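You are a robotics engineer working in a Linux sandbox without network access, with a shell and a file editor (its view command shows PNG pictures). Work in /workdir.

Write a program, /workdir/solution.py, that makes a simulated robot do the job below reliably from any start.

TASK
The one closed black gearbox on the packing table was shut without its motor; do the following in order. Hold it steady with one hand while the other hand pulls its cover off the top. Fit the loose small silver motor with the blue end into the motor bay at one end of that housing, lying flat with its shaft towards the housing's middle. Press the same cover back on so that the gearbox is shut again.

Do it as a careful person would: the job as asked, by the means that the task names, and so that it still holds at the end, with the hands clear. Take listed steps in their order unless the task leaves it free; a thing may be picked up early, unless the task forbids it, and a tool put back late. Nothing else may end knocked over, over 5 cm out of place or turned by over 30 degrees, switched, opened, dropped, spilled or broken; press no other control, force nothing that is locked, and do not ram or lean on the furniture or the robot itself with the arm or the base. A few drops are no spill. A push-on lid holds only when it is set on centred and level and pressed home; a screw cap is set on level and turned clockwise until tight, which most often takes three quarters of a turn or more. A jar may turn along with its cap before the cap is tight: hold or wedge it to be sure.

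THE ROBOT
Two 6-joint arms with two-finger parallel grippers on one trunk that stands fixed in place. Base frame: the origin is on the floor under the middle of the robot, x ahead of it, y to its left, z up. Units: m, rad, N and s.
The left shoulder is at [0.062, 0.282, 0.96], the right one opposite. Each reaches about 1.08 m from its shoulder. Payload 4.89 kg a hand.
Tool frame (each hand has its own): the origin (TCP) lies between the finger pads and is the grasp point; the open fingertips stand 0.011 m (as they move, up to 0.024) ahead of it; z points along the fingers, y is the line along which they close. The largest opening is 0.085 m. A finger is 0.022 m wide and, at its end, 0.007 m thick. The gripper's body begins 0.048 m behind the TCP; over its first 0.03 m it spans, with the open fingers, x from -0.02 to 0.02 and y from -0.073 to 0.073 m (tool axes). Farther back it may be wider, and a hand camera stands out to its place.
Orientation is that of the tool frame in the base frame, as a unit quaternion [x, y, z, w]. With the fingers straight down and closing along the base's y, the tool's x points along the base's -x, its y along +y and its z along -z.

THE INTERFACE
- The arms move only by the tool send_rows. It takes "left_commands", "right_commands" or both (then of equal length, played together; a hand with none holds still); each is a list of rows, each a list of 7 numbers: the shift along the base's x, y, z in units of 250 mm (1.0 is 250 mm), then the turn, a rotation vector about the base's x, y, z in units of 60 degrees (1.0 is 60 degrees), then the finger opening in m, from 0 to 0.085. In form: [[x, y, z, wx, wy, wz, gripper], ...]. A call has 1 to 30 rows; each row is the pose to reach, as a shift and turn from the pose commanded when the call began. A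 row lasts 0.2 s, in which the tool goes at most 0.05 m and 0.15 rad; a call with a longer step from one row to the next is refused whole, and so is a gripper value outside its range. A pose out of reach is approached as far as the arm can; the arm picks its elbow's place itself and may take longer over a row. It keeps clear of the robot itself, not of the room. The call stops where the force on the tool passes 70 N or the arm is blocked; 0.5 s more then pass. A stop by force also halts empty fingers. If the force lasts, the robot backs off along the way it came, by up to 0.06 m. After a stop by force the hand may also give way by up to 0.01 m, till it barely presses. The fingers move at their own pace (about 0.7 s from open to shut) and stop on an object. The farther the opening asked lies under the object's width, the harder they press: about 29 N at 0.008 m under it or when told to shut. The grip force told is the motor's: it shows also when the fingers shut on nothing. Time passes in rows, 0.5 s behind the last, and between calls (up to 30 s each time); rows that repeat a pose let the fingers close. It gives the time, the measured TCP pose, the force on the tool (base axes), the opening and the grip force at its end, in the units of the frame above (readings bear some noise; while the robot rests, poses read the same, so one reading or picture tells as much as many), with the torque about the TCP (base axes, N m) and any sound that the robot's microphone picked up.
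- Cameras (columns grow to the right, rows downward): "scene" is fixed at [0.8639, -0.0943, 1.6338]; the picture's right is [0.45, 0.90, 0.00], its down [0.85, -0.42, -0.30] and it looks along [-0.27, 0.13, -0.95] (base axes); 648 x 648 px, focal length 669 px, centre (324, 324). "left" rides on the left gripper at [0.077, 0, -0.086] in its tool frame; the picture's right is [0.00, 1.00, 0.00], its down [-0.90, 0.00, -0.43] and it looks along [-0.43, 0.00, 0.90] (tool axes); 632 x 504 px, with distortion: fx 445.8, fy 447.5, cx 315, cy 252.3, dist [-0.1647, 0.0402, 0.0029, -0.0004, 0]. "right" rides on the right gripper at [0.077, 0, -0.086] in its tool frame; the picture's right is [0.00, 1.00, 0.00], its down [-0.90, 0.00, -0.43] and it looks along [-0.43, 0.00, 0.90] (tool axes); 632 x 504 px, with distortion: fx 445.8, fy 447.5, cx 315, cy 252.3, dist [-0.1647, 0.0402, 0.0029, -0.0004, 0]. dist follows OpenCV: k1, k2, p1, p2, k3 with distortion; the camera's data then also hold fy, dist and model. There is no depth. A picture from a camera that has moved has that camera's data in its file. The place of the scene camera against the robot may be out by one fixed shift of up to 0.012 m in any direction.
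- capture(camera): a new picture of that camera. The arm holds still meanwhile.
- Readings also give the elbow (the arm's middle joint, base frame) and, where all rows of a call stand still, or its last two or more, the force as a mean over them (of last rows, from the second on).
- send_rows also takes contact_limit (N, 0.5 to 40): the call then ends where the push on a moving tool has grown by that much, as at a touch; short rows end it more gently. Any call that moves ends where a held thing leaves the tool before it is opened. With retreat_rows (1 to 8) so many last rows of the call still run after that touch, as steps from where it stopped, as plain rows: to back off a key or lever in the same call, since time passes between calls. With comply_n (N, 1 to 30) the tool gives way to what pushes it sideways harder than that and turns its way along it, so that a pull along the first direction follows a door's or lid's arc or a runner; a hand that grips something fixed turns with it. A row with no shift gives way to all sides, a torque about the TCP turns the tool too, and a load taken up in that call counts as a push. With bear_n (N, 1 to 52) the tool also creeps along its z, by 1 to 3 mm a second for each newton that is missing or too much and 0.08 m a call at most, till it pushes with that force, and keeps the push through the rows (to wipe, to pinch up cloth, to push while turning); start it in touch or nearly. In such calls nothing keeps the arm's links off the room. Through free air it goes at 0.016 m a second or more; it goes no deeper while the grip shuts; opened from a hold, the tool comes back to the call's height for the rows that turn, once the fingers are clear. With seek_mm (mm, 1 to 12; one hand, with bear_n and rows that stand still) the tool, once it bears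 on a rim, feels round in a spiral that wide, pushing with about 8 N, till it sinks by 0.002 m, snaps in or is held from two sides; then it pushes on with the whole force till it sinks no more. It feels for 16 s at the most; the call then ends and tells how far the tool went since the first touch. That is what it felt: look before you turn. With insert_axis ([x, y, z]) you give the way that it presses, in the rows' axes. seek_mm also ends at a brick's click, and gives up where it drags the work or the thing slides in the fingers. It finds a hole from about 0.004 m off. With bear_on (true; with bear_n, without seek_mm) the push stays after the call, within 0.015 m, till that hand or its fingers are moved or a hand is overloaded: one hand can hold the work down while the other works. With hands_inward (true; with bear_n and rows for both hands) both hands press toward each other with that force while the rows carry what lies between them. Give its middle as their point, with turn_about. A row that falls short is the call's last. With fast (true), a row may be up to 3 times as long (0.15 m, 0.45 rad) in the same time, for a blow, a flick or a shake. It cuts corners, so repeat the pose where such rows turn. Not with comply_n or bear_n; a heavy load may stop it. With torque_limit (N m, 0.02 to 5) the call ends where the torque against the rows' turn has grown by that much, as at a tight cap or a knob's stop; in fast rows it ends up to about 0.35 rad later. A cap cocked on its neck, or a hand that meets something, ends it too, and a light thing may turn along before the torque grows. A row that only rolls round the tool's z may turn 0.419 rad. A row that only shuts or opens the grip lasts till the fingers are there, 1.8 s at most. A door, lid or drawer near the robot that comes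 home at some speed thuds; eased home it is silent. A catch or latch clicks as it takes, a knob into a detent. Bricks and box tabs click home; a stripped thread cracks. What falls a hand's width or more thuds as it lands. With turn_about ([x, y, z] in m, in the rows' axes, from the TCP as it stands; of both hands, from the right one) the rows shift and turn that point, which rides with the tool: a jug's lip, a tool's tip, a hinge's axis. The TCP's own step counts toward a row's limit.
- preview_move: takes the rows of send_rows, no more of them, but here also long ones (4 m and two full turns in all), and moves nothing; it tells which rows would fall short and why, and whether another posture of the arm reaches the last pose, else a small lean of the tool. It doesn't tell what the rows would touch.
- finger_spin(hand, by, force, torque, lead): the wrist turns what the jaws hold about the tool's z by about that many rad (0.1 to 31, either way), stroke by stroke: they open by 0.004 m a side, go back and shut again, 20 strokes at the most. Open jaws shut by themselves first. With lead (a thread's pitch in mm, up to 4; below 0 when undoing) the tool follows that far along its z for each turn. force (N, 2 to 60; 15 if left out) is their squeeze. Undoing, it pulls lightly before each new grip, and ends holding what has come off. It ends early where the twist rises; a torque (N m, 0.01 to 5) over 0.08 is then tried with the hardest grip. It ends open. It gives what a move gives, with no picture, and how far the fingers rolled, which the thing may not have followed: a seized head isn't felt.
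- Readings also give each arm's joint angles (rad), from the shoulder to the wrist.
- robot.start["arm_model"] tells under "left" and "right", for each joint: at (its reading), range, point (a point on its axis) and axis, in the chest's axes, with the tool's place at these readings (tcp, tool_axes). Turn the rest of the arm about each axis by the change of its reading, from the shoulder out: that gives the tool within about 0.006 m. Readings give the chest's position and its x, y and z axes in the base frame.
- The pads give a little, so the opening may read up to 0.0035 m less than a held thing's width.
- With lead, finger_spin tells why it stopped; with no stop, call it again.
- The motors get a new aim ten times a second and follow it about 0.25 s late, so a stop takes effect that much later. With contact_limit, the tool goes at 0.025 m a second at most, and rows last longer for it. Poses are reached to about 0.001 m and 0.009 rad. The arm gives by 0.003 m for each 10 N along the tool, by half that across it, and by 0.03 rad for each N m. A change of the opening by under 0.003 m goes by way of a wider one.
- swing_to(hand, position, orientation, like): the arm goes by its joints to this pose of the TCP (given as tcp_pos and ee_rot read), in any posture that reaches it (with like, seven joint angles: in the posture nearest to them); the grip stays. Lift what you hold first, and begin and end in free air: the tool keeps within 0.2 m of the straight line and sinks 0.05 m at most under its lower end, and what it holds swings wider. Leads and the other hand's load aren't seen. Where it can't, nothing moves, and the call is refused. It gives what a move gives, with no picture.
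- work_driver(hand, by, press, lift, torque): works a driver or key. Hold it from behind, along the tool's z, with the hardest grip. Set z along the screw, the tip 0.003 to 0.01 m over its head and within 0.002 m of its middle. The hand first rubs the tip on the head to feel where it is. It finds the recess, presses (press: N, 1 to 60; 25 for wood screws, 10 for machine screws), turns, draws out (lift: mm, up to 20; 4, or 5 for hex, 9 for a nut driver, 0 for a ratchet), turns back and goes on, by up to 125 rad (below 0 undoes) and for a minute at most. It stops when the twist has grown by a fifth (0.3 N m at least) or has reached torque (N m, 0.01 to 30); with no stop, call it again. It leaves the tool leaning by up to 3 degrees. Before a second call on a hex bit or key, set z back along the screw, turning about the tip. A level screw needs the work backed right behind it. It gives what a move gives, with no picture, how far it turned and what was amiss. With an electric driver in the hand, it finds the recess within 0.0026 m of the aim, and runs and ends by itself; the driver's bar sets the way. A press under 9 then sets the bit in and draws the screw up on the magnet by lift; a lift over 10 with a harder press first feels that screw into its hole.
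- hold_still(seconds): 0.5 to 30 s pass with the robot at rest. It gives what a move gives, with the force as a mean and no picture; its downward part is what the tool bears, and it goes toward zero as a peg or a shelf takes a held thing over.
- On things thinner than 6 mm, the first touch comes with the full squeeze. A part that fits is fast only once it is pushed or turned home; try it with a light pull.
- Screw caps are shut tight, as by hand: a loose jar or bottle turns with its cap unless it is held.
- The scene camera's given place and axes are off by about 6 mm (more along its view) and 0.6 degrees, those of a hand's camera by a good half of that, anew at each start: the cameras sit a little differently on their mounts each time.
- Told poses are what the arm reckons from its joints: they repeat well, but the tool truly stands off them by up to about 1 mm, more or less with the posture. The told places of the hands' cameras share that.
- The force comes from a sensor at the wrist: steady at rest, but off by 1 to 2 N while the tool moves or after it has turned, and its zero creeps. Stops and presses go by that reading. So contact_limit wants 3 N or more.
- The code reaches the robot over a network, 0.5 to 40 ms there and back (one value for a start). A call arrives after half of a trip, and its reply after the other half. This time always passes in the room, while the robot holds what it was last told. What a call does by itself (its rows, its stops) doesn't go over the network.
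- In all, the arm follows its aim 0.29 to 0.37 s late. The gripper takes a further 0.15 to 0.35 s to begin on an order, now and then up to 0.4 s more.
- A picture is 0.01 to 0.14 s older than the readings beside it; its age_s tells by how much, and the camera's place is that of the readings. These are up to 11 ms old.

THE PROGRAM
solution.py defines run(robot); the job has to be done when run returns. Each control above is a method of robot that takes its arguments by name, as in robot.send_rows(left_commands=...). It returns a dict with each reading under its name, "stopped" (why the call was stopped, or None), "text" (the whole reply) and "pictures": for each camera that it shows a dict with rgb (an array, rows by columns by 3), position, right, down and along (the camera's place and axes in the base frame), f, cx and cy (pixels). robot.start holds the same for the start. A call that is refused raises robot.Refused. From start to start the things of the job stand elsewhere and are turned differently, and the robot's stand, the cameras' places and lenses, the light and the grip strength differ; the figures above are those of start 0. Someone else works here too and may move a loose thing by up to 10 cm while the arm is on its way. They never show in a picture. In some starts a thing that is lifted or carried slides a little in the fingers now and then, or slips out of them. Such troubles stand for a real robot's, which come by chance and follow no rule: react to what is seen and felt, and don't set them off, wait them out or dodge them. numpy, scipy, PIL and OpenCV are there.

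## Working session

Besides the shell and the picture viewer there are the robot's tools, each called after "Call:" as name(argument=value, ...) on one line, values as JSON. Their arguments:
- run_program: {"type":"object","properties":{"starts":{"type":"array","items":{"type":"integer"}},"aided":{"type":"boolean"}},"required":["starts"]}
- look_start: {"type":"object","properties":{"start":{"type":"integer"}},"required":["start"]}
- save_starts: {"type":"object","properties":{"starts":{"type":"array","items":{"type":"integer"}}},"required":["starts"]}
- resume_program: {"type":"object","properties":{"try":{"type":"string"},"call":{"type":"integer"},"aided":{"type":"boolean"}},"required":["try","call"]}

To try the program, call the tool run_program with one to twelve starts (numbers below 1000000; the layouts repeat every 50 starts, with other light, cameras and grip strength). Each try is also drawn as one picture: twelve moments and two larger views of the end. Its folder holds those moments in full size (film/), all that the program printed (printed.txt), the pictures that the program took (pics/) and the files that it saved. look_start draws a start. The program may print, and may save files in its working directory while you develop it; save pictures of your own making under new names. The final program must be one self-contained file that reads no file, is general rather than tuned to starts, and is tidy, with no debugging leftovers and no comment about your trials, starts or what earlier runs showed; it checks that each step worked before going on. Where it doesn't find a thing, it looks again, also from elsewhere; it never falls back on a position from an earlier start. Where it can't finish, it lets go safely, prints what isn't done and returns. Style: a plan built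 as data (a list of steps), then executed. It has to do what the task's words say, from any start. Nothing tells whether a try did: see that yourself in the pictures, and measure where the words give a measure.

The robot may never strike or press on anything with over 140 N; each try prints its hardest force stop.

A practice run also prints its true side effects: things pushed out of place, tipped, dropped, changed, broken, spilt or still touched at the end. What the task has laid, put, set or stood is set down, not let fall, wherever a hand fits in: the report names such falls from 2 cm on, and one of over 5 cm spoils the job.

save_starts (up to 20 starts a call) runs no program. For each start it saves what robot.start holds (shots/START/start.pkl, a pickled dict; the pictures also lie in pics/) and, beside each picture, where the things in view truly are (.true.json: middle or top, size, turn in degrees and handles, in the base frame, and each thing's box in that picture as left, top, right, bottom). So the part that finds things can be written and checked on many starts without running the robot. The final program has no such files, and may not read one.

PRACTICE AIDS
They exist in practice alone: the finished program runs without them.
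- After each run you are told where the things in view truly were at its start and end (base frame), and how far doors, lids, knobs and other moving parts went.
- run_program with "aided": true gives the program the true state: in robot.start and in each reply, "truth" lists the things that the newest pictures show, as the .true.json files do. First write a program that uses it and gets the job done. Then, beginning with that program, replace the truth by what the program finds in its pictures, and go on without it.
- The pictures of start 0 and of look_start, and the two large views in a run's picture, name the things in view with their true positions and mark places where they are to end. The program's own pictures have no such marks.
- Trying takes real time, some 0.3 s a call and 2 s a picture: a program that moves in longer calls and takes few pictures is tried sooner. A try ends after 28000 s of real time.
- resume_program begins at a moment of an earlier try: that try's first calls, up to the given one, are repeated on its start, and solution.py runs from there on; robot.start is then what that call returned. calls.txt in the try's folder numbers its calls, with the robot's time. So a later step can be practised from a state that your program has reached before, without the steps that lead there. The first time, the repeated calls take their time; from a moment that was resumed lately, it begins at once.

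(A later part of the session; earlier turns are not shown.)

```bash
cd /workdir && sed -n 1000,1448p solution.py
```

```text
            return self.table.corner.local(self.held_place(pose).point)[2]

        if not self.right.shift(-UP * (height() - 2 * MM), step=0.004, rest=0, contact_limit=5):
            self.right.feel(-UP * 5 * MM)
        self.check_hold()
        if expect_room and not self.motor_fitted and height() > 0.012:
            self.places.pop(MOTOR, None)
            raise Trouble(f"something lies where the {self.held.part.name} was to go")
        self.release()

    def release(self, opening=None):
        """Open the fingers, note that what they held lies under them, and draw back."""
        if self.held:
            place = self.held_place(self.right.pose)
            self.places[self.held.part] = place.shifted(up=-self.table.corner.local(place.point)[2])
            opening, self.held = opening or self.held.grip.opening, None
        self.right.set_grip(opening)
        pose = self.right.pose
        height = self.table.corner.local(pose.point)[2]
        self.right.go(pose.backed(np.clip(0.085 - height, 0.0, HOVER)).point, pose.axes, step=0.015)

    def recover(self):
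        """After a mishap: take back what is still held, and get the open hand up and clear."""
        if self.held and self.right.set_grip(0.0) > EMPTY:
            self.carry(self.held.origin)
            self.set_down(expect_room=False)
        elif self.table is not None:
            self.release(max(self.right.grip, 0.04))

    def let_go(self):
        """Put down what is held where it is, and open both hands."""
        if self.held and self.right.opening > EMPTY:
            self.set_down(expect_room=False)
        self.right.set_grip(max(self.right.grip, 0.04))
        if self.clamped:
            self.unclamp()

    def drag(self, part, place):
        """Press on a part with the shut fingertips, and slide it to where it has more room."""
        def room(shift):
            return sum(self.elbow_room(part, Place(place.point + share * shift, place.yaw))
                       for share in (0.5, 1.0))

        self.places[part] = place
        shifts = sorted((0.05 * heading(angle) for angle in np.radians(np.arange(0, 360, 30))),
                        key=room, reverse=True)
        plan = self.plan_grip(part, PRESSING_GRIPS,
                              [Place(place.point + shift, place.yaw) for shift in shifts[:3]])
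        if plan is None:
            raise Trouble(f"the {part.name} lies out of reach")
        grip, target = plan
        self.rise(0.085)
        self.right.set_grip(0.0)
        self.travel(grip.pose(place).backed(HOVER / 2))
        self.travel(grip.pose(place))
        touched = self.right.feel(-UP * 0.032)
        if touched:
            self.right.wipe(target.point - place.point)
            self.places[part] = target
        self.rise(0.085)
        self.right.set_grip(0.05)

    def relocate(self, part, grips, targets, tolerance):
        """Move a part across the table, and see that it lies at the target."""
        plan = self.approach(part, grips, targets)
        if plan is None:
            self.drag(part, self.search(part))
            raise Trouble(f"the {part.name} could not be gripped where it lay")
        grip, target = plan
        self.grasp(part, grip, self.places[part], None if part is MOTOR else part.width)
        if part is GEARBOX and self.home is None:
            self.home = self.held.origin
        self.carry(target)
        self.right.settle(*self.right.told)
        self.set_down()
        place = self.look_for(part)
        if place.distance(target) > tolerance or (
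                part in (GEARBOX, COVER) and abs(wrap(place.yaw - target.yaw)) > 10 * tolerance):
            raise Trouble(f"the {part.name} did not come to lie where it should")

    def find_base(self, place):
        """Look along a tipped gearbox from both ends. Returns its place, base on the left."""
        ways, signs = [place, place.reversed()], []
        for way in ways:
            self.travel(Pose(way.at(-0.058, 0, 0.1), way.yaw, 0))
            signs.append(self.right.look().base_on_left(way))
        if np.ptp(signs) < 0.12:
            raise Trouble("it is not seen on which side the tipped gearbox has its base")
        return ways[np.argmax(signs)]

    def lean_over(self, place):
        """Lean the tipped gearbox, held above this place, to its left and let it settle."""
        hand = self.right
        point, axes = hand.told
        edge, lean = place.at(0, TIPPED.width / 2), turn(-OVER_BALANCE * heading(place.yaw))
        hand.move(edge + UP * 0.008 + lean @ (point - UP * CARRY_HEIGHT - edge), lean @ axes)
        hand.feel(-UP * 0.012)
        self.held = None
        self.places[GEARBOX] = place.shifted(across=WIDE)
        hand.set_grip(TIPPED.width + 0.006)
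        hand.shift(-HOVER * hand.axes[:, 2], step=0.005)
        hand.go(point + UP * 0.02, axes)

    def set_upright(self, sighting):
        """If the gearbox was sighted on its side, roll it on to its base; the step starts anew."""
        if sighting is None:
            return
        self.places[TIPPED] = sighting
        spots = [spot for spot in self.free_spots(TIPPED) if spot.yaw == self.site.yaw]
        self.relocate(TIPPED, TIPPED_GRIPS, spots, 0.04)
        place = self.find_base(self.places[TIPPED])
        base_in_front = Place(place.point, self.site.yaw)
        self.grasp(TIPPED, LEANING_GRIP, place, TIPPED.width)
        self.carry(base_in_front)
        self.lean_over(base_in_front)
        raise Trouble("the gearbox lay on its side")

    def free_spots(self, part):
        """Places near the work site where a part is easy to grip, the handiest first."""
        corner = self.table.corner
        spots = [corner.at(depth, across)
                 for across in (-0.21, -0.25, -0.29, -0.33, -0.37) for depth in (0.14, 0.1, 0.18)]
        others = [place for other, place in self.places.items() if other is not part]
        free = [spot for spot in spots
                if all(np.abs(place.local(spot)[:2] / (0.125, 0.08)).max() > 1 for place in others)]
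        twists = np.radians([0, -30, 30, -60, -90, 60, -120, -150, 90, 180, 120, 150])
        return [Place(spot, self.site.yaw + twist) for spot in free[:3] for twist in twists]

    def stage(self, part):
        grips = LOOSE_MOTOR_GRIPS if part is MOTOR else LOOSE_COVER_GRIPS
        self.relocate(part, grips, self.free_spots(part), 0.04)

    def fetch(self, part, grip, target, width):
        """Pick a part up with the given grip, if need be by way of a handier place."""
        if self.approach(part, [grip], [target]) is None:
            self.stage(part)
            if self.approach(part, [grip], [target]) is None:
                raise Trouble(f"the {part.name} cannot be gripped as it has to be")
        self.grasp(part, grip, self.places[part], width)

    # ---- the holding hand

    def vise_pose(self, place, back=0.0, up=0.0):
        """The left hand lies level and points at the housing's narrow end, its camera on top."""
        edge = -self.table.corner.local(place.point)[1]
        tips = max(VISE_TIPS, edge + 4 * MM)
        ahead = heading(place.yaw)
        return (place.at(tips + tip_reach(0) + back, 0, VISE_TOP - 0.011 + up),
                frame(-ahead, np.cross(UP, ahead)))

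    def unclamp(self):
        self.left.set_grip(0.045)
        if self.clamped:
            self.places[GEARBOX] = self.places.pop(HOUSING)
        self.left.go(*self.vise_pose(self.site, back=VISE_BACK), step=0.01)


# ---------------------------------------------------------------- the steps

def find_table(job):
    """See the table's corner with the left hand's camera, then take that hand aside."""
    for hand in (job.right, job.left):
        hand.go(np.append(hand.point[:2], 1.15))
    lookouts = [(0.52, 0.22, 1.15), (0.44, 0.28, 1.22), (0.58, 0.14, 1.2)]
    job.left.go(np.array(lookouts[job.mishaps % len(lookouts)]), aim(0.0))
    table = Table(job.left.look(), BENCH_HEIGHT)
    job.left.go(table.corner.at(0.2, 0.15, 0.35))
    job.table = table


def gauge_table(job):
    """Find the right camera's true mount, and feel the table's height."""
    table, hand = job.table, job.right
    yaw = table.corner.yaw + np.pi / 2
    spot = table.bare_spot(table.corner.at(0.13, -0.14 - 0.07 * (job.mishaps % 3)))
    hand.set_grip(0.085)
    job.travel(job.within_reach(Pose(spot + UP * 0.2, yaw, 0)))
    job.travel(Pose(spot + UP * 0.05, yaw, 0))
    shift, match = View(hand.picture()).camera_error(hand)
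    if match < 0.6 or np.linalg.norm(shift) > 0.02:
        raise Trouble("the fingers are not seen clearly against the table")
    hand.camera_shift = shift

    hand.set_grip(0.0)
    touched = hand.feel(-UP * 0.06)
    height = hand.point[2] - tip_reach(0)
    hand.go(spot + UP * 0.08)
    if not touched:
        raise Trouble("the table was not felt where it was seen")
    job.table = Table(job.left.view, height)


def choose_site(job):
    """Sight the table's left edge from close by, at a place that both arms reach well."""
    table = job.table
    depth = np.clip(0.585 - table.corner.point @ heading(table.corner.yaw), 0.14, 0.24)
    edge = table.corner.shifted(depth)
    job.right.set_grip(0.085)
    job.travel(Pose(edge.at(0, -0.03, 0.08 + 0.02 * (job.mishaps % 3)), edge.yaw + np.pi / 2, 0))
    view = job.right.look()
    (offset, twist), match, _ = view.fit(
        view.wood, [block((-70, 70), (0, 60), (0,))],
        lambda points, values: Place(edge.at(0, values[0]), edge.yaw + values[1]).carry(points),
        [0, 0], [0.02, 0.05], [40, 20, 8, 3, 3], lambda points: points[:, 1] < 0.1 * MM)
    if match < 0.5:
        raise Trouble("the table's left edge is not seen clearly")
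    edge = Place(edge.at(0, offset), edge.yaw + twist)
    table.corner = edge.shifted(-depth)
    job.site = Place(edge.at(0, -OVERHANG_START), edge.yaw + np.pi / 2)


def survey(job):
    """Map the table, and find the gearbox and the motor on it."""
    views = list(islice(job.overviews(), 3))
    for part in (GEARBOX, MOTOR):
        sightings = (job.spot(view, part, middle, 0.3) for view, middle in views)
        job.places[part] = next(filter(None, sightings), None) or job.search(part)


def ready_vise(job):
    """Turn the left arm so that its hand lies level beside the table's edge."""
    point, axes = job.vise_pose(job.site, back=VISE_BACK, up=0.1)
    entry, entry_axes = point + heading(job.table.corner.yaw) * 0.08, turn(UP * 0.5) @ axes
    angles = joint_angles("left", entry, entry_axes, flip=-1)
    if angles is None:
        raise Trouble("the left hand cannot reach the table's edge")
    job.left.swing(entry, entry_axes, angles)
    job.left.set_grip(0.045)
    job.left.go(point, axes)
    job.left.go(point - UP * 0.1)


def clear_site(job):
    """Move the motor if it lies where the gearbox or its cover has to go."""
    if job.motor_fitted:
        return
    along, across, _ = job.site.local((job.places.get(MOTOR) or job.look_for(MOTOR)).point)
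    if along > -0.15 and -0.08 < across < 0.14:
        job.stage(MOTOR)


def bring_gearbox(job):
    if not job.clamped:
        job.relocate(GEARBOX, GEARBOX_GRIPS, [job.site], 0.007)


def hold_housing(job):
    """Shut the left hand on the housing's narrow end, under the seam."""
    if job.clamped:
        return
    place = job.measure(GEARBOX)
    job.left.go(*job.vise_pose(place, back=VISE_BACK))
    point, axes = job.vise_pose(place)
    blocked = job.left.move(point, axes, step=0.005, contact_limit=6)
    if not blocked:
        job.left.settle(point, axes)
    if blocked or abs(job.left.set_grip(0.0) - NARROW) > 2.5 * MM:
        job.unclamp()
        raise Trouble("the left hand did not get hold of the housing")
    job.places[HOUSING] = job.places.pop(GEARBOX)


def pull_cover(job):
    """Pull the cover straight up off the held housing, and lay it down beside it."""
    hand, housing = job.right, job.places[HOUSING]
    hand.set_grip(PULLING_GRIP.opening)
    view = job.look_down_on(housing)
    if view.fit_wide_end(HOUSING, housing)[1] > max(0.8, view.fit_wide_end(GEARBOX, housing)[1]):
        return
    rim, aside = housing.shifted(up=HOUSING.height), housing.shifted(-0.048, 0.065)
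    if view.blue_spot(aside.point, 0.09, lambda at: COVER.near(aside, at, 0.02)) is not None:
        job.places.pop(MOTOR, None)
        raise Trouble("the motor lies where the cover has to go")
    job.grasp(COVER, PULLING_GRIP, rim, NARROW)
    resting = job.left.force[2]
    hand.shift(UP * 0.02, step=0.002, rest=2, contact_limit=35)
    job.check_hold()
    if job.left.opening < EMPTY:
        job.unclamp()
        job.places.pop(GEARBOX)
        job.held = job.held._replace(part=GEARBOX)
        raise Trouble("the housing slipped out of the left hand")
    if job.left.force[2] - resting > 4:
        hand.move(PULLING_GRIP.pose(rim).point, step=0.004)
        job.release()
        raise Trouble("the cover did not come off")
    job.carry(aside)
    job.set_down(expect_room=False)
    job.look_for(COVER)


def clear_bay(job):
    """Drag the motor away if it has fallen on or against the housing and not into its bay."""
    housing = job.places[HOUSING]
    view = job.look_down_on(housing.shifted(-0.045))
    blue = view.blue_spot(housing.at(-0.04), 0.07, lambda at: HOUSING.near(housing, at, 0.028))
    if blue is not None:
        along, across, _ = housing.local(blue)
        if abs(along - SEAT[0] + 0.012) > 0.008 or abs(across) > 0.006:
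            job.drag(MOTOR, Place(blue + 0.01 * unit(housing.point - blue), housing.yaw))
            raise Trouble("the motor lay against the housing")


def insert_motor(job):
    """Lower the motor into the bay, slide it up to the bay's front wall, and let it sink in."""
    hand = job.right
    housing = job.measure(HOUSING)
    if hand.view.shows_blue(housing.shifted(*SEAT)):
        return
    entry = housing.shifted(SEAT[0] - 3.5 * MM)
    job.fetch(MOTOR, FITTING_GRIP, entry.shifted(up=0.015), MOTOR_WIDTH)
    job.carry(entry)
    above = FITTING_GRIP.pose(entry).moved(UP * (HOUSING.height + 3 * MM))
    hand.settle(above.point, above.axes)
    hand.feel(-UP * 0.012)
    job.check_hold()
    if housing.local(hand.point)[2] - tip_reach(0) > HOUSING.height + 2.5 * MM:
        raise Trouble("the motor does not go down into the bay")
    hand.shift(UP * 0.9 * MM, rest=2)
    ahead = heading(housing.yaw)
    resting = job.left.force @ ahead
    for _ in range(14):
        hand.shift(ahead * 0.8 * MM, rest=2)
        if job.left.force @ ahead - resting > 1.4:
            job.release(0.03)
            return
    raise Trouble("the bay's front wall was not felt")


def motor_lies_flat(job, housing):
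    """Feel with the shut fingertips whether the motor's top is as low as it should be."""
    hand = job.right
    hand.set_grip(0.0)
    job.travel(Pose(housing.at(SEAT[0], 0, tip_reach(0) + 0.035), housing.yaw, 0))
    if not hand.shift(-UP * 0.011, step=0.005, contact_limit=5):
        hand.feel(-UP * 0.012)
    top = housing.local(hand.point)[2] - tip_reach(0)
    hand.go(hand.told[0] + UP * 0.025)
    return abs(top - SEAT[2] - 0.0148) < 1.2 * MM


def seat_motor(job):
    """See and feel that the motor lies flat in the bay; else push it home, or take it out."""
    hand = job.right
    housing = job.measure(HOUSING)
    seat = housing.shifted(*SEAT)
    job.places.pop(MOTOR, None)
    if not hand.view.shows_blue(seat):
        raise Trouble("the motor's blue end is not seen in the bay")
    job.motor_fitted = motor_lies_flat(job, housing)
    if not job.motor_fitted:
        behind = housing.at(SEAT[0] - 0.038, 0, tip_reach(0) + HOUSING.height + 1.5 * MM)
        hand.go(behind + UP * 0.025)
        hand.settle(behind, aim(housing.yaw))
        hand.feel(heading(housing.yaw) * 0.016)
        hand.go(behind + UP * 0.025, step=0.01)
        job.motor_fitted = motor_lies_flat(job, housing)
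    if not job.motor_fitted:
        job.grasp(MOTOR, LIFTING_OUT_GRIP, seat)
        job.carry(job.free_spots(MOTOR)[0])
        job.set_down(expect_room=False)
        raise Trouble("the motor did not lie flat in the bay")


def close_cover(job):
    """Set the cover on the housing, press it home, and try it with a light pull."""
    hand = job.right
    housing = job.measure(HOUSING)
    rim = housing.shifted(up=HOUSING.height)
    job.fetch(COVER, CLOSING_GRIP, rim.shifted(up=0.015), WIDE)
    offset = CLOSING_GRIP.pose(Place(np.zeros(3), 0.0)).point
    for nudge in np.array([0.5, 1.7, -0.7, 2.9, -1.9]) * MM:
        job.carry(housing.shifted(-0.015))
        true_offset, tilt, match = hand.look().fit_held(COVER, hand, offset)
        if match < 0.7:
            raise Trouble("the cover is not seen clearly in the fingers")
        home = rim.shifted(nudge).carry(true_offset)
        hand.settle(home + UP * 0.009, aim(housing.yaw, tilt))
        resting = job.left.force[2]
        hand.move(home - UP * 0.007, step=0.002, rest=2, contact_limit=25)
        for lift in np.array([3.0, 4.5, 6.0, 7.5]) * MM:
            hand.move(home + UP * lift, step=0.003, rest=2)
            job.check_hold()
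            if job.left.force[2] - resting > 2.5:
                hand.move(home)
                job.release()
                job.places.pop(COVER)
                return
    raise Trouble("the cover did not snap on")


def return_gearbox(job):
    job.unclamp()
    job.relocate(GEARBOX, GEARBOX_GRIPS, [job.home], 0.01)


def withdraw(job):
    job.travel(job.within_reach(job.right.pose.moved(UP * 0.08)))


# ---------------------------------------------------------------- the plan

# A step that fails is tried again, or the plan goes back to the step that it names.
Step = namedtuple("Step", "name action again_from", defaults=[None])

PLAN = [
    Step("find the table", find_table),
    Step("gauge the table", gauge_table),
    Step("choose the work site", choose_site),
    Step("find the gearbox and the motor", survey),
    Step("ready the holding hand", ready_vise),
    Step("clear the work site", clear_site),
    Step("bring the gearbox to the holding hand", bring_gearbox, again_from=clear_site),
    Step("hold the housing", hold_housing, again_from=clear_site),
    Step("pull the cover off", pull_cover, again_from=clear_site),
    Step("clear the motor bay", clear_bay),
    Step("put the motor into its bay", insert_motor, again_from=clear_bay),
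    Step("seat the motor", seat_motor, again_from=clear_bay),
    Step("press the cover back on", close_cover, again_from=pull_cover),
    Step("put the gearbox back", return_gearbox),
    Step("withdraw the hand", withdraw),
]


def run(robot):
    job = Job(robot)
    actions = [step.action for step in PLAN]
    failures = [0] * len(PLAN)
    index, upset = 0, False
    while index < len(PLAN) and max(failures) < ATTEMPTS:
        step = PLAN[index]
        try:
            if upset:
                job.recover()
            step.action(job)
            index, upset = index + 1, False
        except (Trouble, robot.Refused) as trouble:
            print(f"Could not {step.name}: {trouble}.")
            failures[index] += 1
            job.mishaps += 1
            index, upset = actions.index(step.again_from or step.action), True
    if index == len(PLAN):
        print("The motor is fitted and the gearbox is shut.")
        return
    try:
        job.let_go()
    except (Trouble, robot.Refused) as trouble:
        print(f"Could not let go cleanly: {trouble}.")
    print("Not done:", ", ".join(step.name for step in PLAN[np.argmax(failures):]) + ".")
```

```bash
cd /workdir && ls runs | tail -30; ls runs/039* | head -40
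```

```text
032_start5326
032_start5434
033_start5111
034_start5111
034_start5434
034_start5506
034_start5615
035_start5111
035_start5434
035_start5615
036_start5434
036_start5615
037_start5434
037_start5615
038_start5702
038_start5813
038_start5927
038_start6031
039_start7000
039_start7101
039_start7204
039_start7307
039_start7409
039_start7512
039_start7614
039_start7716
039_start7819
039_start7920
039_start8022
039_start8123
runs/039_start7000:
calls.txt
film
film.png
pics
printed.txt
solution.py

runs/039_start7101:
calls.txt
film
film.png
pics
printed.txt
solution.py

runs/039_start7204:
calls.txt
film
film.png
pics
printed.txt
solution.py

runs/039_start7307:
calls.txt
film
film.png
pics
printed.txt
solution.py

runs/039_start7409:
calls.txt
film
film.png
pics
printed.txt
solution.py
```

```bash
cd /workdir && cat runs/039_start8022/printed.txt; ls runs/039_start8022/pics | grep png | tr '\n' ' '; echo; cat runs/039_start7000/printed.txt; ls runs/039_start7000/pics | grep png | tr '\n' ' '; echo; cut -c1-160 runs/039_start7000/calls.txt | head -90
```

```text
The motor is fitted and the gearbox is shut.
000_left.png 000_right.png 000_scene.png 005_left.png 011_right.png 020_right.png 023_right.png 026_right.png 028_right.png 037_right.png 055_right.png 058_right.png 070_right.png 085_right.png 087_right.png 090_right.png 094_right.png 110_right.png 115_right.png 142_right.png 150_right.png 154_right.png 164_right.png 176_right.png 198_right.png 
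The motor is fitted and the gearbox is shut.
000_left.png 000_right.png 000_scene.png 005_left.png 011_right.png 019_right.png 022_right.png 025_right.png 027_right.png 037_right.png 053_right.png 056_right.png 058_right.png 070_right.png 085_right.png 088_right.png 090_right.png 094_right.png 110_right.png 113_right.png 139_right.png 147_right.png 150_right.png 159_right.png 170_right.png 183_right.png 198_right.png 
1 1.9 s send_rows
2 3.8 s send_rows
3 5.6 s send_rows
4 5.6 s capture
5 8.6 s send_rows
6 9.8 s send_rows
7 14.7 s send_rows
8 16.6 s send_rows
9 16.6 s capture
10 18.9 s send_rows
11 25.4 s send_rows
12 26.7 s send_rows
13 29.1 s send_rows
14 30.8 s send_rows
15 30.8 s capture
16 32.1 s send_rows
17 35.8 s send_rows
18 35.8 s capture
19 38.6 s send_rows
20 38.6 s capture
21 41.1 s send_rows
22 41.1 s capture
23 46.6 s swing_to
24 48.5 s send_rows
25 50.3 s send_rows
26 52.0 s send_rows
27 53.9 s send_rows
28 57.6 s send_rows
29 57.6 s capture
30 60.9 s send_rows
31 62.0 s send_rows
32 64.4 s send_rows
33 65.5 s send_rows
34 67.2 s send_rows
35 68.4 s send_rows
36 73.7 s send_rows
37 74.8 s send_rows
38 76.8 s send_rows
39 78.8 s send_rows
40 80.4 s send_rows
41 82.1 s send_rows
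42 82.1 s capture
43 84.9 s send_rows
44 84.9 s capture
45 86.0 s send_rows
46 86.0 s capture
47 87.2 s send_rows
48 89.9 s send_rows
49 90.9 s send_rows
50 92.2 s send_rows
51 93.5 s send_rows
52 94.7 s send_rows
53 96.8 s send_rows
54 98.2 s send_rows
55 99.3 s send_rows
56 99.3 s capture
57 100.7 s send_rows
58 101.8 s send_rows
59 104.2 s send_rows
60 105.3 s send_rows
61 107.2 s send_rows
62 110.4 s send_rows
63 112.5 s send_rows
64 114.5 s send_rows
65 116.3 s send_rows
66 118.2 s send_rows
67 119.9 s send_rows
68 119.9 s capture
69 123.3 s send_rows
70 123.3 s capture
71 124.6 s send_rows
72 124.6 s capture
73 126.8 s send_rows
74 130.7 s send_rows
75 130.7 s capture
76 133.7 s send_rows
77 134.7 s send_rows
78 137.2 s send_rows
79 138.2 s send_rows
80 140.1 s send_rows
81 141.4 s send_rows
82 145.7 s send_rows
83 146.7 s send_rows
84 148.8 s send_rows
85 150.8 s send_rows
86 152.7 s send_rows
87 154.3 s send_rows
88 154.3 s capture
89 156.8 s send_rows
90 160.3 s send_rows
```

View /workdir/runs/039_start7000/film.png

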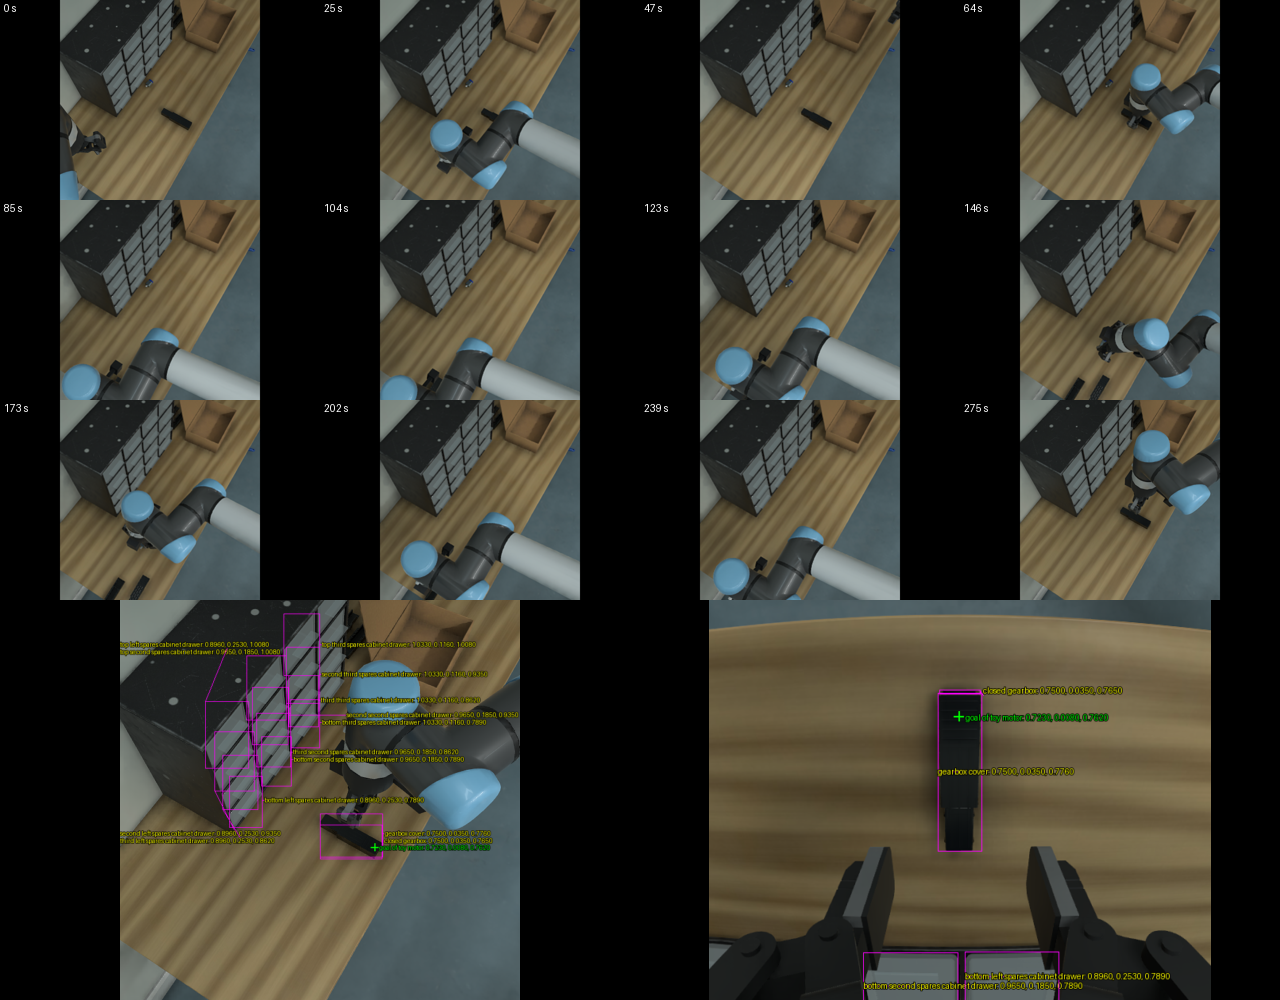

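```bash
cd /workdir && python3 - <<'E'
from PIL import Image
a=[Image.open(f'runs/039_start7000/pics/{n}_right.png') for n in ('094','110','113')]
b=[Image.open(f'runs/039_start8022/pics/{n}_right.png') for n in ('142','150','198')]
W,H=a[0].size
m=Image.new('RGB',(3*W,2*H))
for i,im in enumerate(a): m.paste(im,(i*W,0))
for i,im in enumerate(b): m.paste(im,(i*W,H))
m=m.resize((m.width*3//4,m.height*3//4)); m.save('dev/check_039.png')
E
```

```text
(no output)
```

View /workdir/dev/check_039.png

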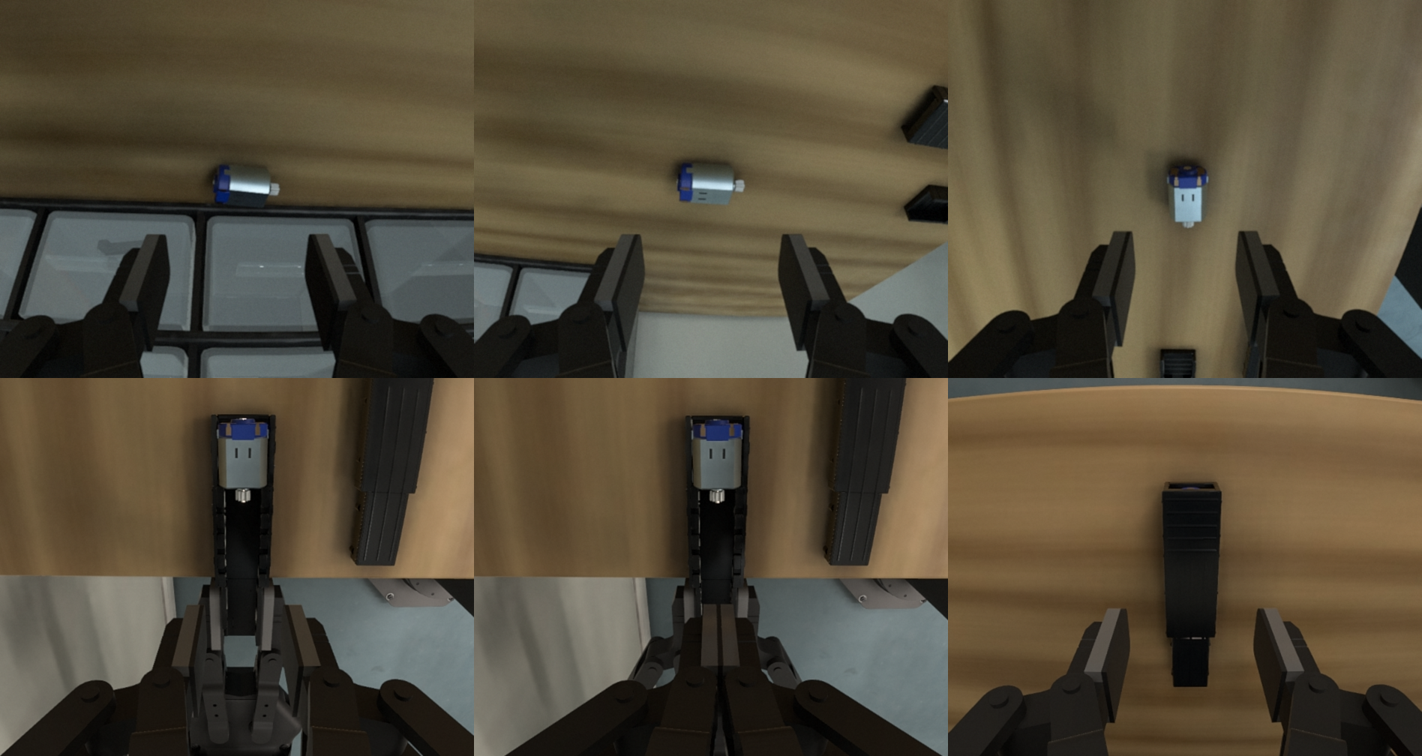

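Call:
run_program(starts=[8224,8275,8327,8378,8429,8480,8532,8583,8635,8686,8737,8788], aided=false)

```text
start 8224: the program ran to its end; ended at 250 s after 156 calls; force stops 0; side effects: none; picture: runs/040_start8224/film.png
truly, at the start (base frame, m): closed gearbox middle [0.736, -0.112, 0.765], turned 45.0 degrees; toy motor middle [0.64, -0.049, 0.768], turned 86.0 degrees; motor bay top [0.709, -0.14, 0.762], turned 45.0 degrees; top left spares cabinet drawer middle [0.896, 0.183, 1.008], slid to 0.0 (shut 0.0, open 0.125); second left spares cabinet drawer middle [0.896, 0.183, 0.935], slid to 0.0 (shut 0.0, open 0.125); gearbox cover middle [0.736, -0.112, 0.776], turned 45.0 degrees; third left spares cabinet drawer middle [0.896, 0.183, 0.862], slid to 0.0 (shut 0.0, open 0.125); top second spares cabinet drawer middle [0.965, 0.114, 1.008], slid to 0.0 (shut 0.0, open 0.125); second second spares cabinet drawer middle [0.965, 0.114, 0.935], slid to 0.0 (shut 0.0, open 0.125); bottom left spares cabinet drawer middle [0.896, 0.183, 0.789], slid to 0.0 (shut 0.0, open 0.125); third second spares cabinet drawer middle [0.965, 0.114, 0.862], slid to 0.0 (shut 0.0, open 0.125)
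truly, at the end (base frame, m): closed gearbox middle [0.739, -0.109, 0.765], turned 45.0 degrees; toy motor middle [0.712, -0.137, 0.77], turned 43.0 degrees; motor bay top [0.711, -0.137, 0.762], turned 45.0 degrees; gearbox cover middle [0.739, -0.109, 0.776], turned 46.0 degrees; second second spares cabinet drawer middle [0.965, 0.114, 0.935], slid to 0.0 (shut 0.0, open 0.125); third second spares cabinet drawer middle [0.965, 0.114, 0.862], slid to 0.0 (shut 0.0, open 0.125); toothed rack middle [1.005, 0.016, 0.775], turned -29.0 degrees; top second spares cabinet drawer middle [0.965, 0.114, 1.008], slid to 0.0 (shut 0.0, open 0.125); second left spares cabinet drawer middle [0.896, 0.183, 0.935], slid to 0.0 (shut 0.0, open 0.125); second third spares cabinet drawer middle [1.033, 0.046, 0.935], slid to 0.0 (shut 0.0, open 0.125); third left spares cabinet drawer middle [0.896, 0.183, 0.862], slid to 0.0 (shut 0.0, open 0.125); third third spares cabinet drawer middle [1.033, 0.046, 0.862], slid to 0.0 (shut 0.0, open 0.125); bottom second spares cabinet drawer middle [0.965, 0.114, 0.789], slid to 0.0 (shut 0.0, open 0.125); top left spares cabinet drawer middle [0.896, 0.183, 1.008], slid to 0.0 (shut 0.0, open 0.125); top third spares cabinet drawer middle [1.033, 0.046, 1.008], slid to 0.0 (shut 0.0, open 0.125); bottom left spares cabinet drawer middle [0.896, 0.183, 0.789], slid to 0.0 (shut 0.0, open 0.125)
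truly, parts that move: top left spares cabinet drawer slides from 0 (shut) to 125 (open) mm: 0 at the start, 0 to 0 on the way, 0 at the end; second left spares cabinet drawer slides from 0 (shut) to 125 (open) mm: 0 at the start, 0 to 0 on the way, 0 at the end; third left spares cabinet drawer slides from 0 (shut) to 125 (open) mm: 0 at the start, 0 to 0 on the way, 0 at the end; top second spares cabinet drawer slides from 0 (shut) to 125 (open) mm: 0 at the start, 0 to 0 on the way, 0 at the end; second second spares cabinet drawer slides from 0 (shut) to 125 (open) mm: 0 at the start, 0 to 0 on the way, 0 at the end; bottom left spares cabinet drawer slides from 0 (shut) to 125 (open) mm: 0 at the start, 0 to 0 on the way, 0 at the end; third second spares cabinet drawer slides from 0 (shut) to 125 (open) mm: 0 at the start, 0 to 0 on the way, 0 at the end; bottom second spares cabinet drawer slides from 0 (shut) to 125 (open) mm: 0 at the start, 0 to 0 on the way, 0 at the end
The motor is fitted and the gearbox is shut.

start 8275: the program ran to its end; ended at 253 s after 154 calls; force stops 0; side effects: none; picture: runs/040_start8275/film.png
truly, at the start (base frame, m): closed gearbox middle [0.812, -0.104, 0.765], turned 45.0 degrees; toy motor middle [0.678, 0.087, 0.768], turned 140.0 degrees; motor bay top [0.784, -0.132, 0.762], turned 45.0 degrees; top left spares cabinet drawer middle [0.896, 0.183, 1.008], slid to 0.0 (shut 0.0, open 0.125); second left spares cabinet drawer middle [0.896, 0.183, 0.935], slid to 0.0 (shut 0.0, open 0.125); third left spares cabinet drawer middle [0.896, 0.183, 0.862], slid to 0.0 (shut 0.0, open 0.125); top second spares cabinet drawer middle [0.965, 0.115, 1.008], slid to 0.0 (shut 0.0, open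 0.125); second second spares cabinet drawer middle [0.965, 0.115, 0.935], slid to 0.0 (shut 0.0, open 0.125); bottom left spares cabinet drawer middle [0.896, 0.183, 0.789], slid to 0.0 (shut 0.0, open 0.125); gearbox cover middle [0.812, -0.104, 0.776], turned 45.0 degrees; third second spares cabinet drawer middle [0.965, 0.115, 0.862], slid to 0.0 (shut 0.0, open 0.125)
truly, at the end (base frame, m): closed gearbox middle [0.816, -0.103, 0.765], turned 45.0 degrees; toy motor middle [0.789, -0.13, 0.77], turned 45.0 degrees; motor bay top [0.788, -0.13, 0.762], turned 45.0 degrees; gearbox cover middle [0.816, -0.103, 0.776], turned 45.0 degrees; second third spares cabinet drawer middle [1.033, 0.046, 0.935], slid to 0.0 (shut 0.0, open 0.125); second second spares cabinet drawer middle [0.965, 0.115, 0.935], slid to 0.0 (shut 0.0, open 0.125); toothed rack middle [1.005, 0.016, 0.775], turned -29.0 degrees; third third spares cabinet drawer middle [1.033, 0.046, 0.862], slid to 0.0 (shut 0.0, open 0.125); third second spares cabinet drawer middle [0.965, 0.115, 0.862], slid to 0.0 (shut 0.0, open 0.125); top third spares cabinet drawer middle [1.033, 0.046, 1.008], slid to 0.0 (shut 0.0, open 0.125); top second spares cabinet drawer middle [0.965, 0.115, 1.008], slid to 0.0 (shut 0.0, open 0.125); bottom third spares cabinet drawer middle [1.033, 0.046, 0.789], slid to 0.0 (shut 0.0, open 0.125); bottom second spares cabinet drawer middle [0.965, 0.115, 0.789], slid to 0.0 (shut 0.0, open 0.125); second right spares cabinet drawer middle [1.102, -0.023, 0.935], slid to 0.0 (shut 0.0, open 0.125); toothed rack middle [1.033, 0.039, 0.775], turned -52.0 degrees; second left spares cabinet drawer middle [0.896, 0.183, 0.935], slid to 0.0 (shut 0.0, open 0.125)
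truly, parts that move: top left spares cabinet drawer slides from 0 (shut) to 125 (open) mm: 0 at the start, 0 to 0 on the way, 0 at the end; second left spares cabinet drawer slides from 0 (shut) to 125 (open) mm: 0 at the start, 0 to 0 on the way, 0 at the end; third left spares cabinet drawer slides from 0 (shut) to 125 (open) mm: 0 at the start, 0 to 0 on the way, 0 at the end; top second spares cabinet drawer slides from 0 (shut) to 125 (open) mm: 0 at the start, 0 to 0 on the way, 0 at the end; second second spares cabinet drawer slides from 0 (shut) to 125 (open) mm: 0 at the start, 0 to 0 on the way, 0 at the end; bottom left spares cabinet drawer slides from 0 (shut) to 125 (open) mm: 0 at the start, 0 to 0 on the way, 0 at the end; third second spares cabinet drawer slides from 0 (shut) to 125 (open) mm: 0 at the start, 0 to 0 on the way, 0 at the end; bottom second spares cabinet drawer slides from 0 (shut) to 125 (open) mm: 0 at the start, 0 to 0 on the way, 0 at the end
The motor is fitted and the gearbox is shut.

start 8327: the program ran to its end; ended at 293 s after 178 calls; force stops 0; side effects: none; picture: runs/040_start8327/film.png
truly, at the start (base frame, m): closed gearbox middle [0.768, -0.08, 0.765], turned 45.0 degrees; toy motor middle [0.806, 0.02, 0.768], turned 86.0 degrees; motor bay top [0.741, -0.108, 0.762], turned 45.0 degrees; top left spares cabinet drawer middle [0.861, 0.148, 1.008], slid to 0.0 (shut 0.0, open 0.125); second left spares cabinet drawer middle [0.861, 0.148, 0.935], slid to 0.0 (shut 0.0, open 0.125); gearbox cover middle [0.768, -0.08, 0.776], turned 45.0 degrees; third left spares cabinet drawer middle [0.861, 0.148, 0.862], slid to 0.0 (shut 0.0, open 0.125); top second spares cabinet drawer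 middle [0.929, 0.079, 1.008], slid to 0.0 (shut 0.0, open 0.125); second second spares cabinet drawer middle [0.929, 0.079, 0.935], slid to 0.0 (shut 0.0, open 0.125); bottom left spares cabinet drawer middle [0.861, 0.148, 0.789], slid to 0.0 (shut 0.0, open 0.125); third second spares cabinet drawer middle [0.929, 0.079, 0.862], slid to 0.0 (shut 0.0, open 0.125)
truly, at the end (base frame, m): closed gearbox middle [0.77, -0.08, 0.765], turned 45.0 degrees; motor bay top [0.742, -0.107, 0.762], turned 45.0 degrees; gearbox cover middle [0.77, -0.08, 0.776], turned 45.0 degrees; second second spares cabinet drawer middle [0.929, 0.079, 0.935], slid to 0.0 (shut 0.0, open 0.125); third second spares cabinet drawer middle [0.929, 0.079, 0.862], slid to 0.0 (shut 0.0, open 0.125); top second spares cabinet drawer middle [0.929, 0.079, 1.008], slid to 0.0 (shut 0.0, open 0.125); second left spares cabinet drawer middle [0.861, 0.148, 0.935], slid to 0.0 (shut 0.0, open 0.125); second third spares cabinet drawer middle [0.998, 0.011, 0.935], slid to 0.0 (shut 0.0, open 0.125); third left spares cabinet drawer middle [0.861, 0.148, 0.862], slid to 0.0 (shut 0.0, open 0.125); third third spares cabinet drawer middle [0.998, 0.011, 0.862], slid to 0.0 (shut 0.0, open 0.125); bottom second spares cabinet drawer middle [0.929, 0.079, 0.789], slid to 0.0 (shut 0.0, open 0.125); top left spares cabinet drawer middle [0.861, 0.148, 1.008], slid to 0.0 (shut 0.0, open 0.125); top third spares cabinet drawer middle [0.998, 0.011, 1.008], slid to 0.0 (shut 0.0, open 0.125); bottom left spares cabinet drawer middle [0.861, 0.148, 0.789], slid to 0.0 (shut 0.0, open 0.125); bottom third spares cabinet drawer middle [0.998, 0.011, 0.789], slid to 0.0 (shut 0.0, open 0.125); toothed rack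 middle [0.997, 0.004, 0.775], turned -52.0 degrees
truly, parts that move: top left spares cabinet drawer slides from 0 (shut) to 125 (open) mm: 0 at the start, 0 to 0 on the way, 0 at the end; second left spares cabinet drawer slides from 0 (shut) to 125 (open) mm: 0 at the start, 0 to 0 on the way, 0 at the end; third left spares cabinet drawer slides from 0 (shut) to 125 (open) mm: 0 at the start, 0 to 0 on the way, 0 at the end; top second spares cabinet drawer slides from 0 (shut) to 125 (open) mm: 0 at the start, 0 to 0 on the way, 0 at the end; second second spares cabinet drawer slides from 0 (shut) to 125 (open) mm: 0 at the start, 0 to 0 on the way, 0 at the end; bottom left spares cabinet drawer slides from 0 (shut) to 125 (open) mm: 0 at the start, 0 to 0 on the way, 0 at the end; third second spares cabinet drawer slides from 0 (shut) to 125 (open) mm: 0 at the start, 0 to 0 on the way, 0 at the end; bottom second spares cabinet drawer slides from 0 (shut) to 125 (open) mm: 0 at the start, 0 to 0 on the way, 0 at the end
Could not bring the gearbox to the holding hand: the gearbox slipped out of the fingers.
The motor is fitted and the gearbox is shut.

start 8378: the program ran to its end; ended at 303 s after 176 calls; force stops 0; side effects: none; picture: runs/040_start8378/film.png
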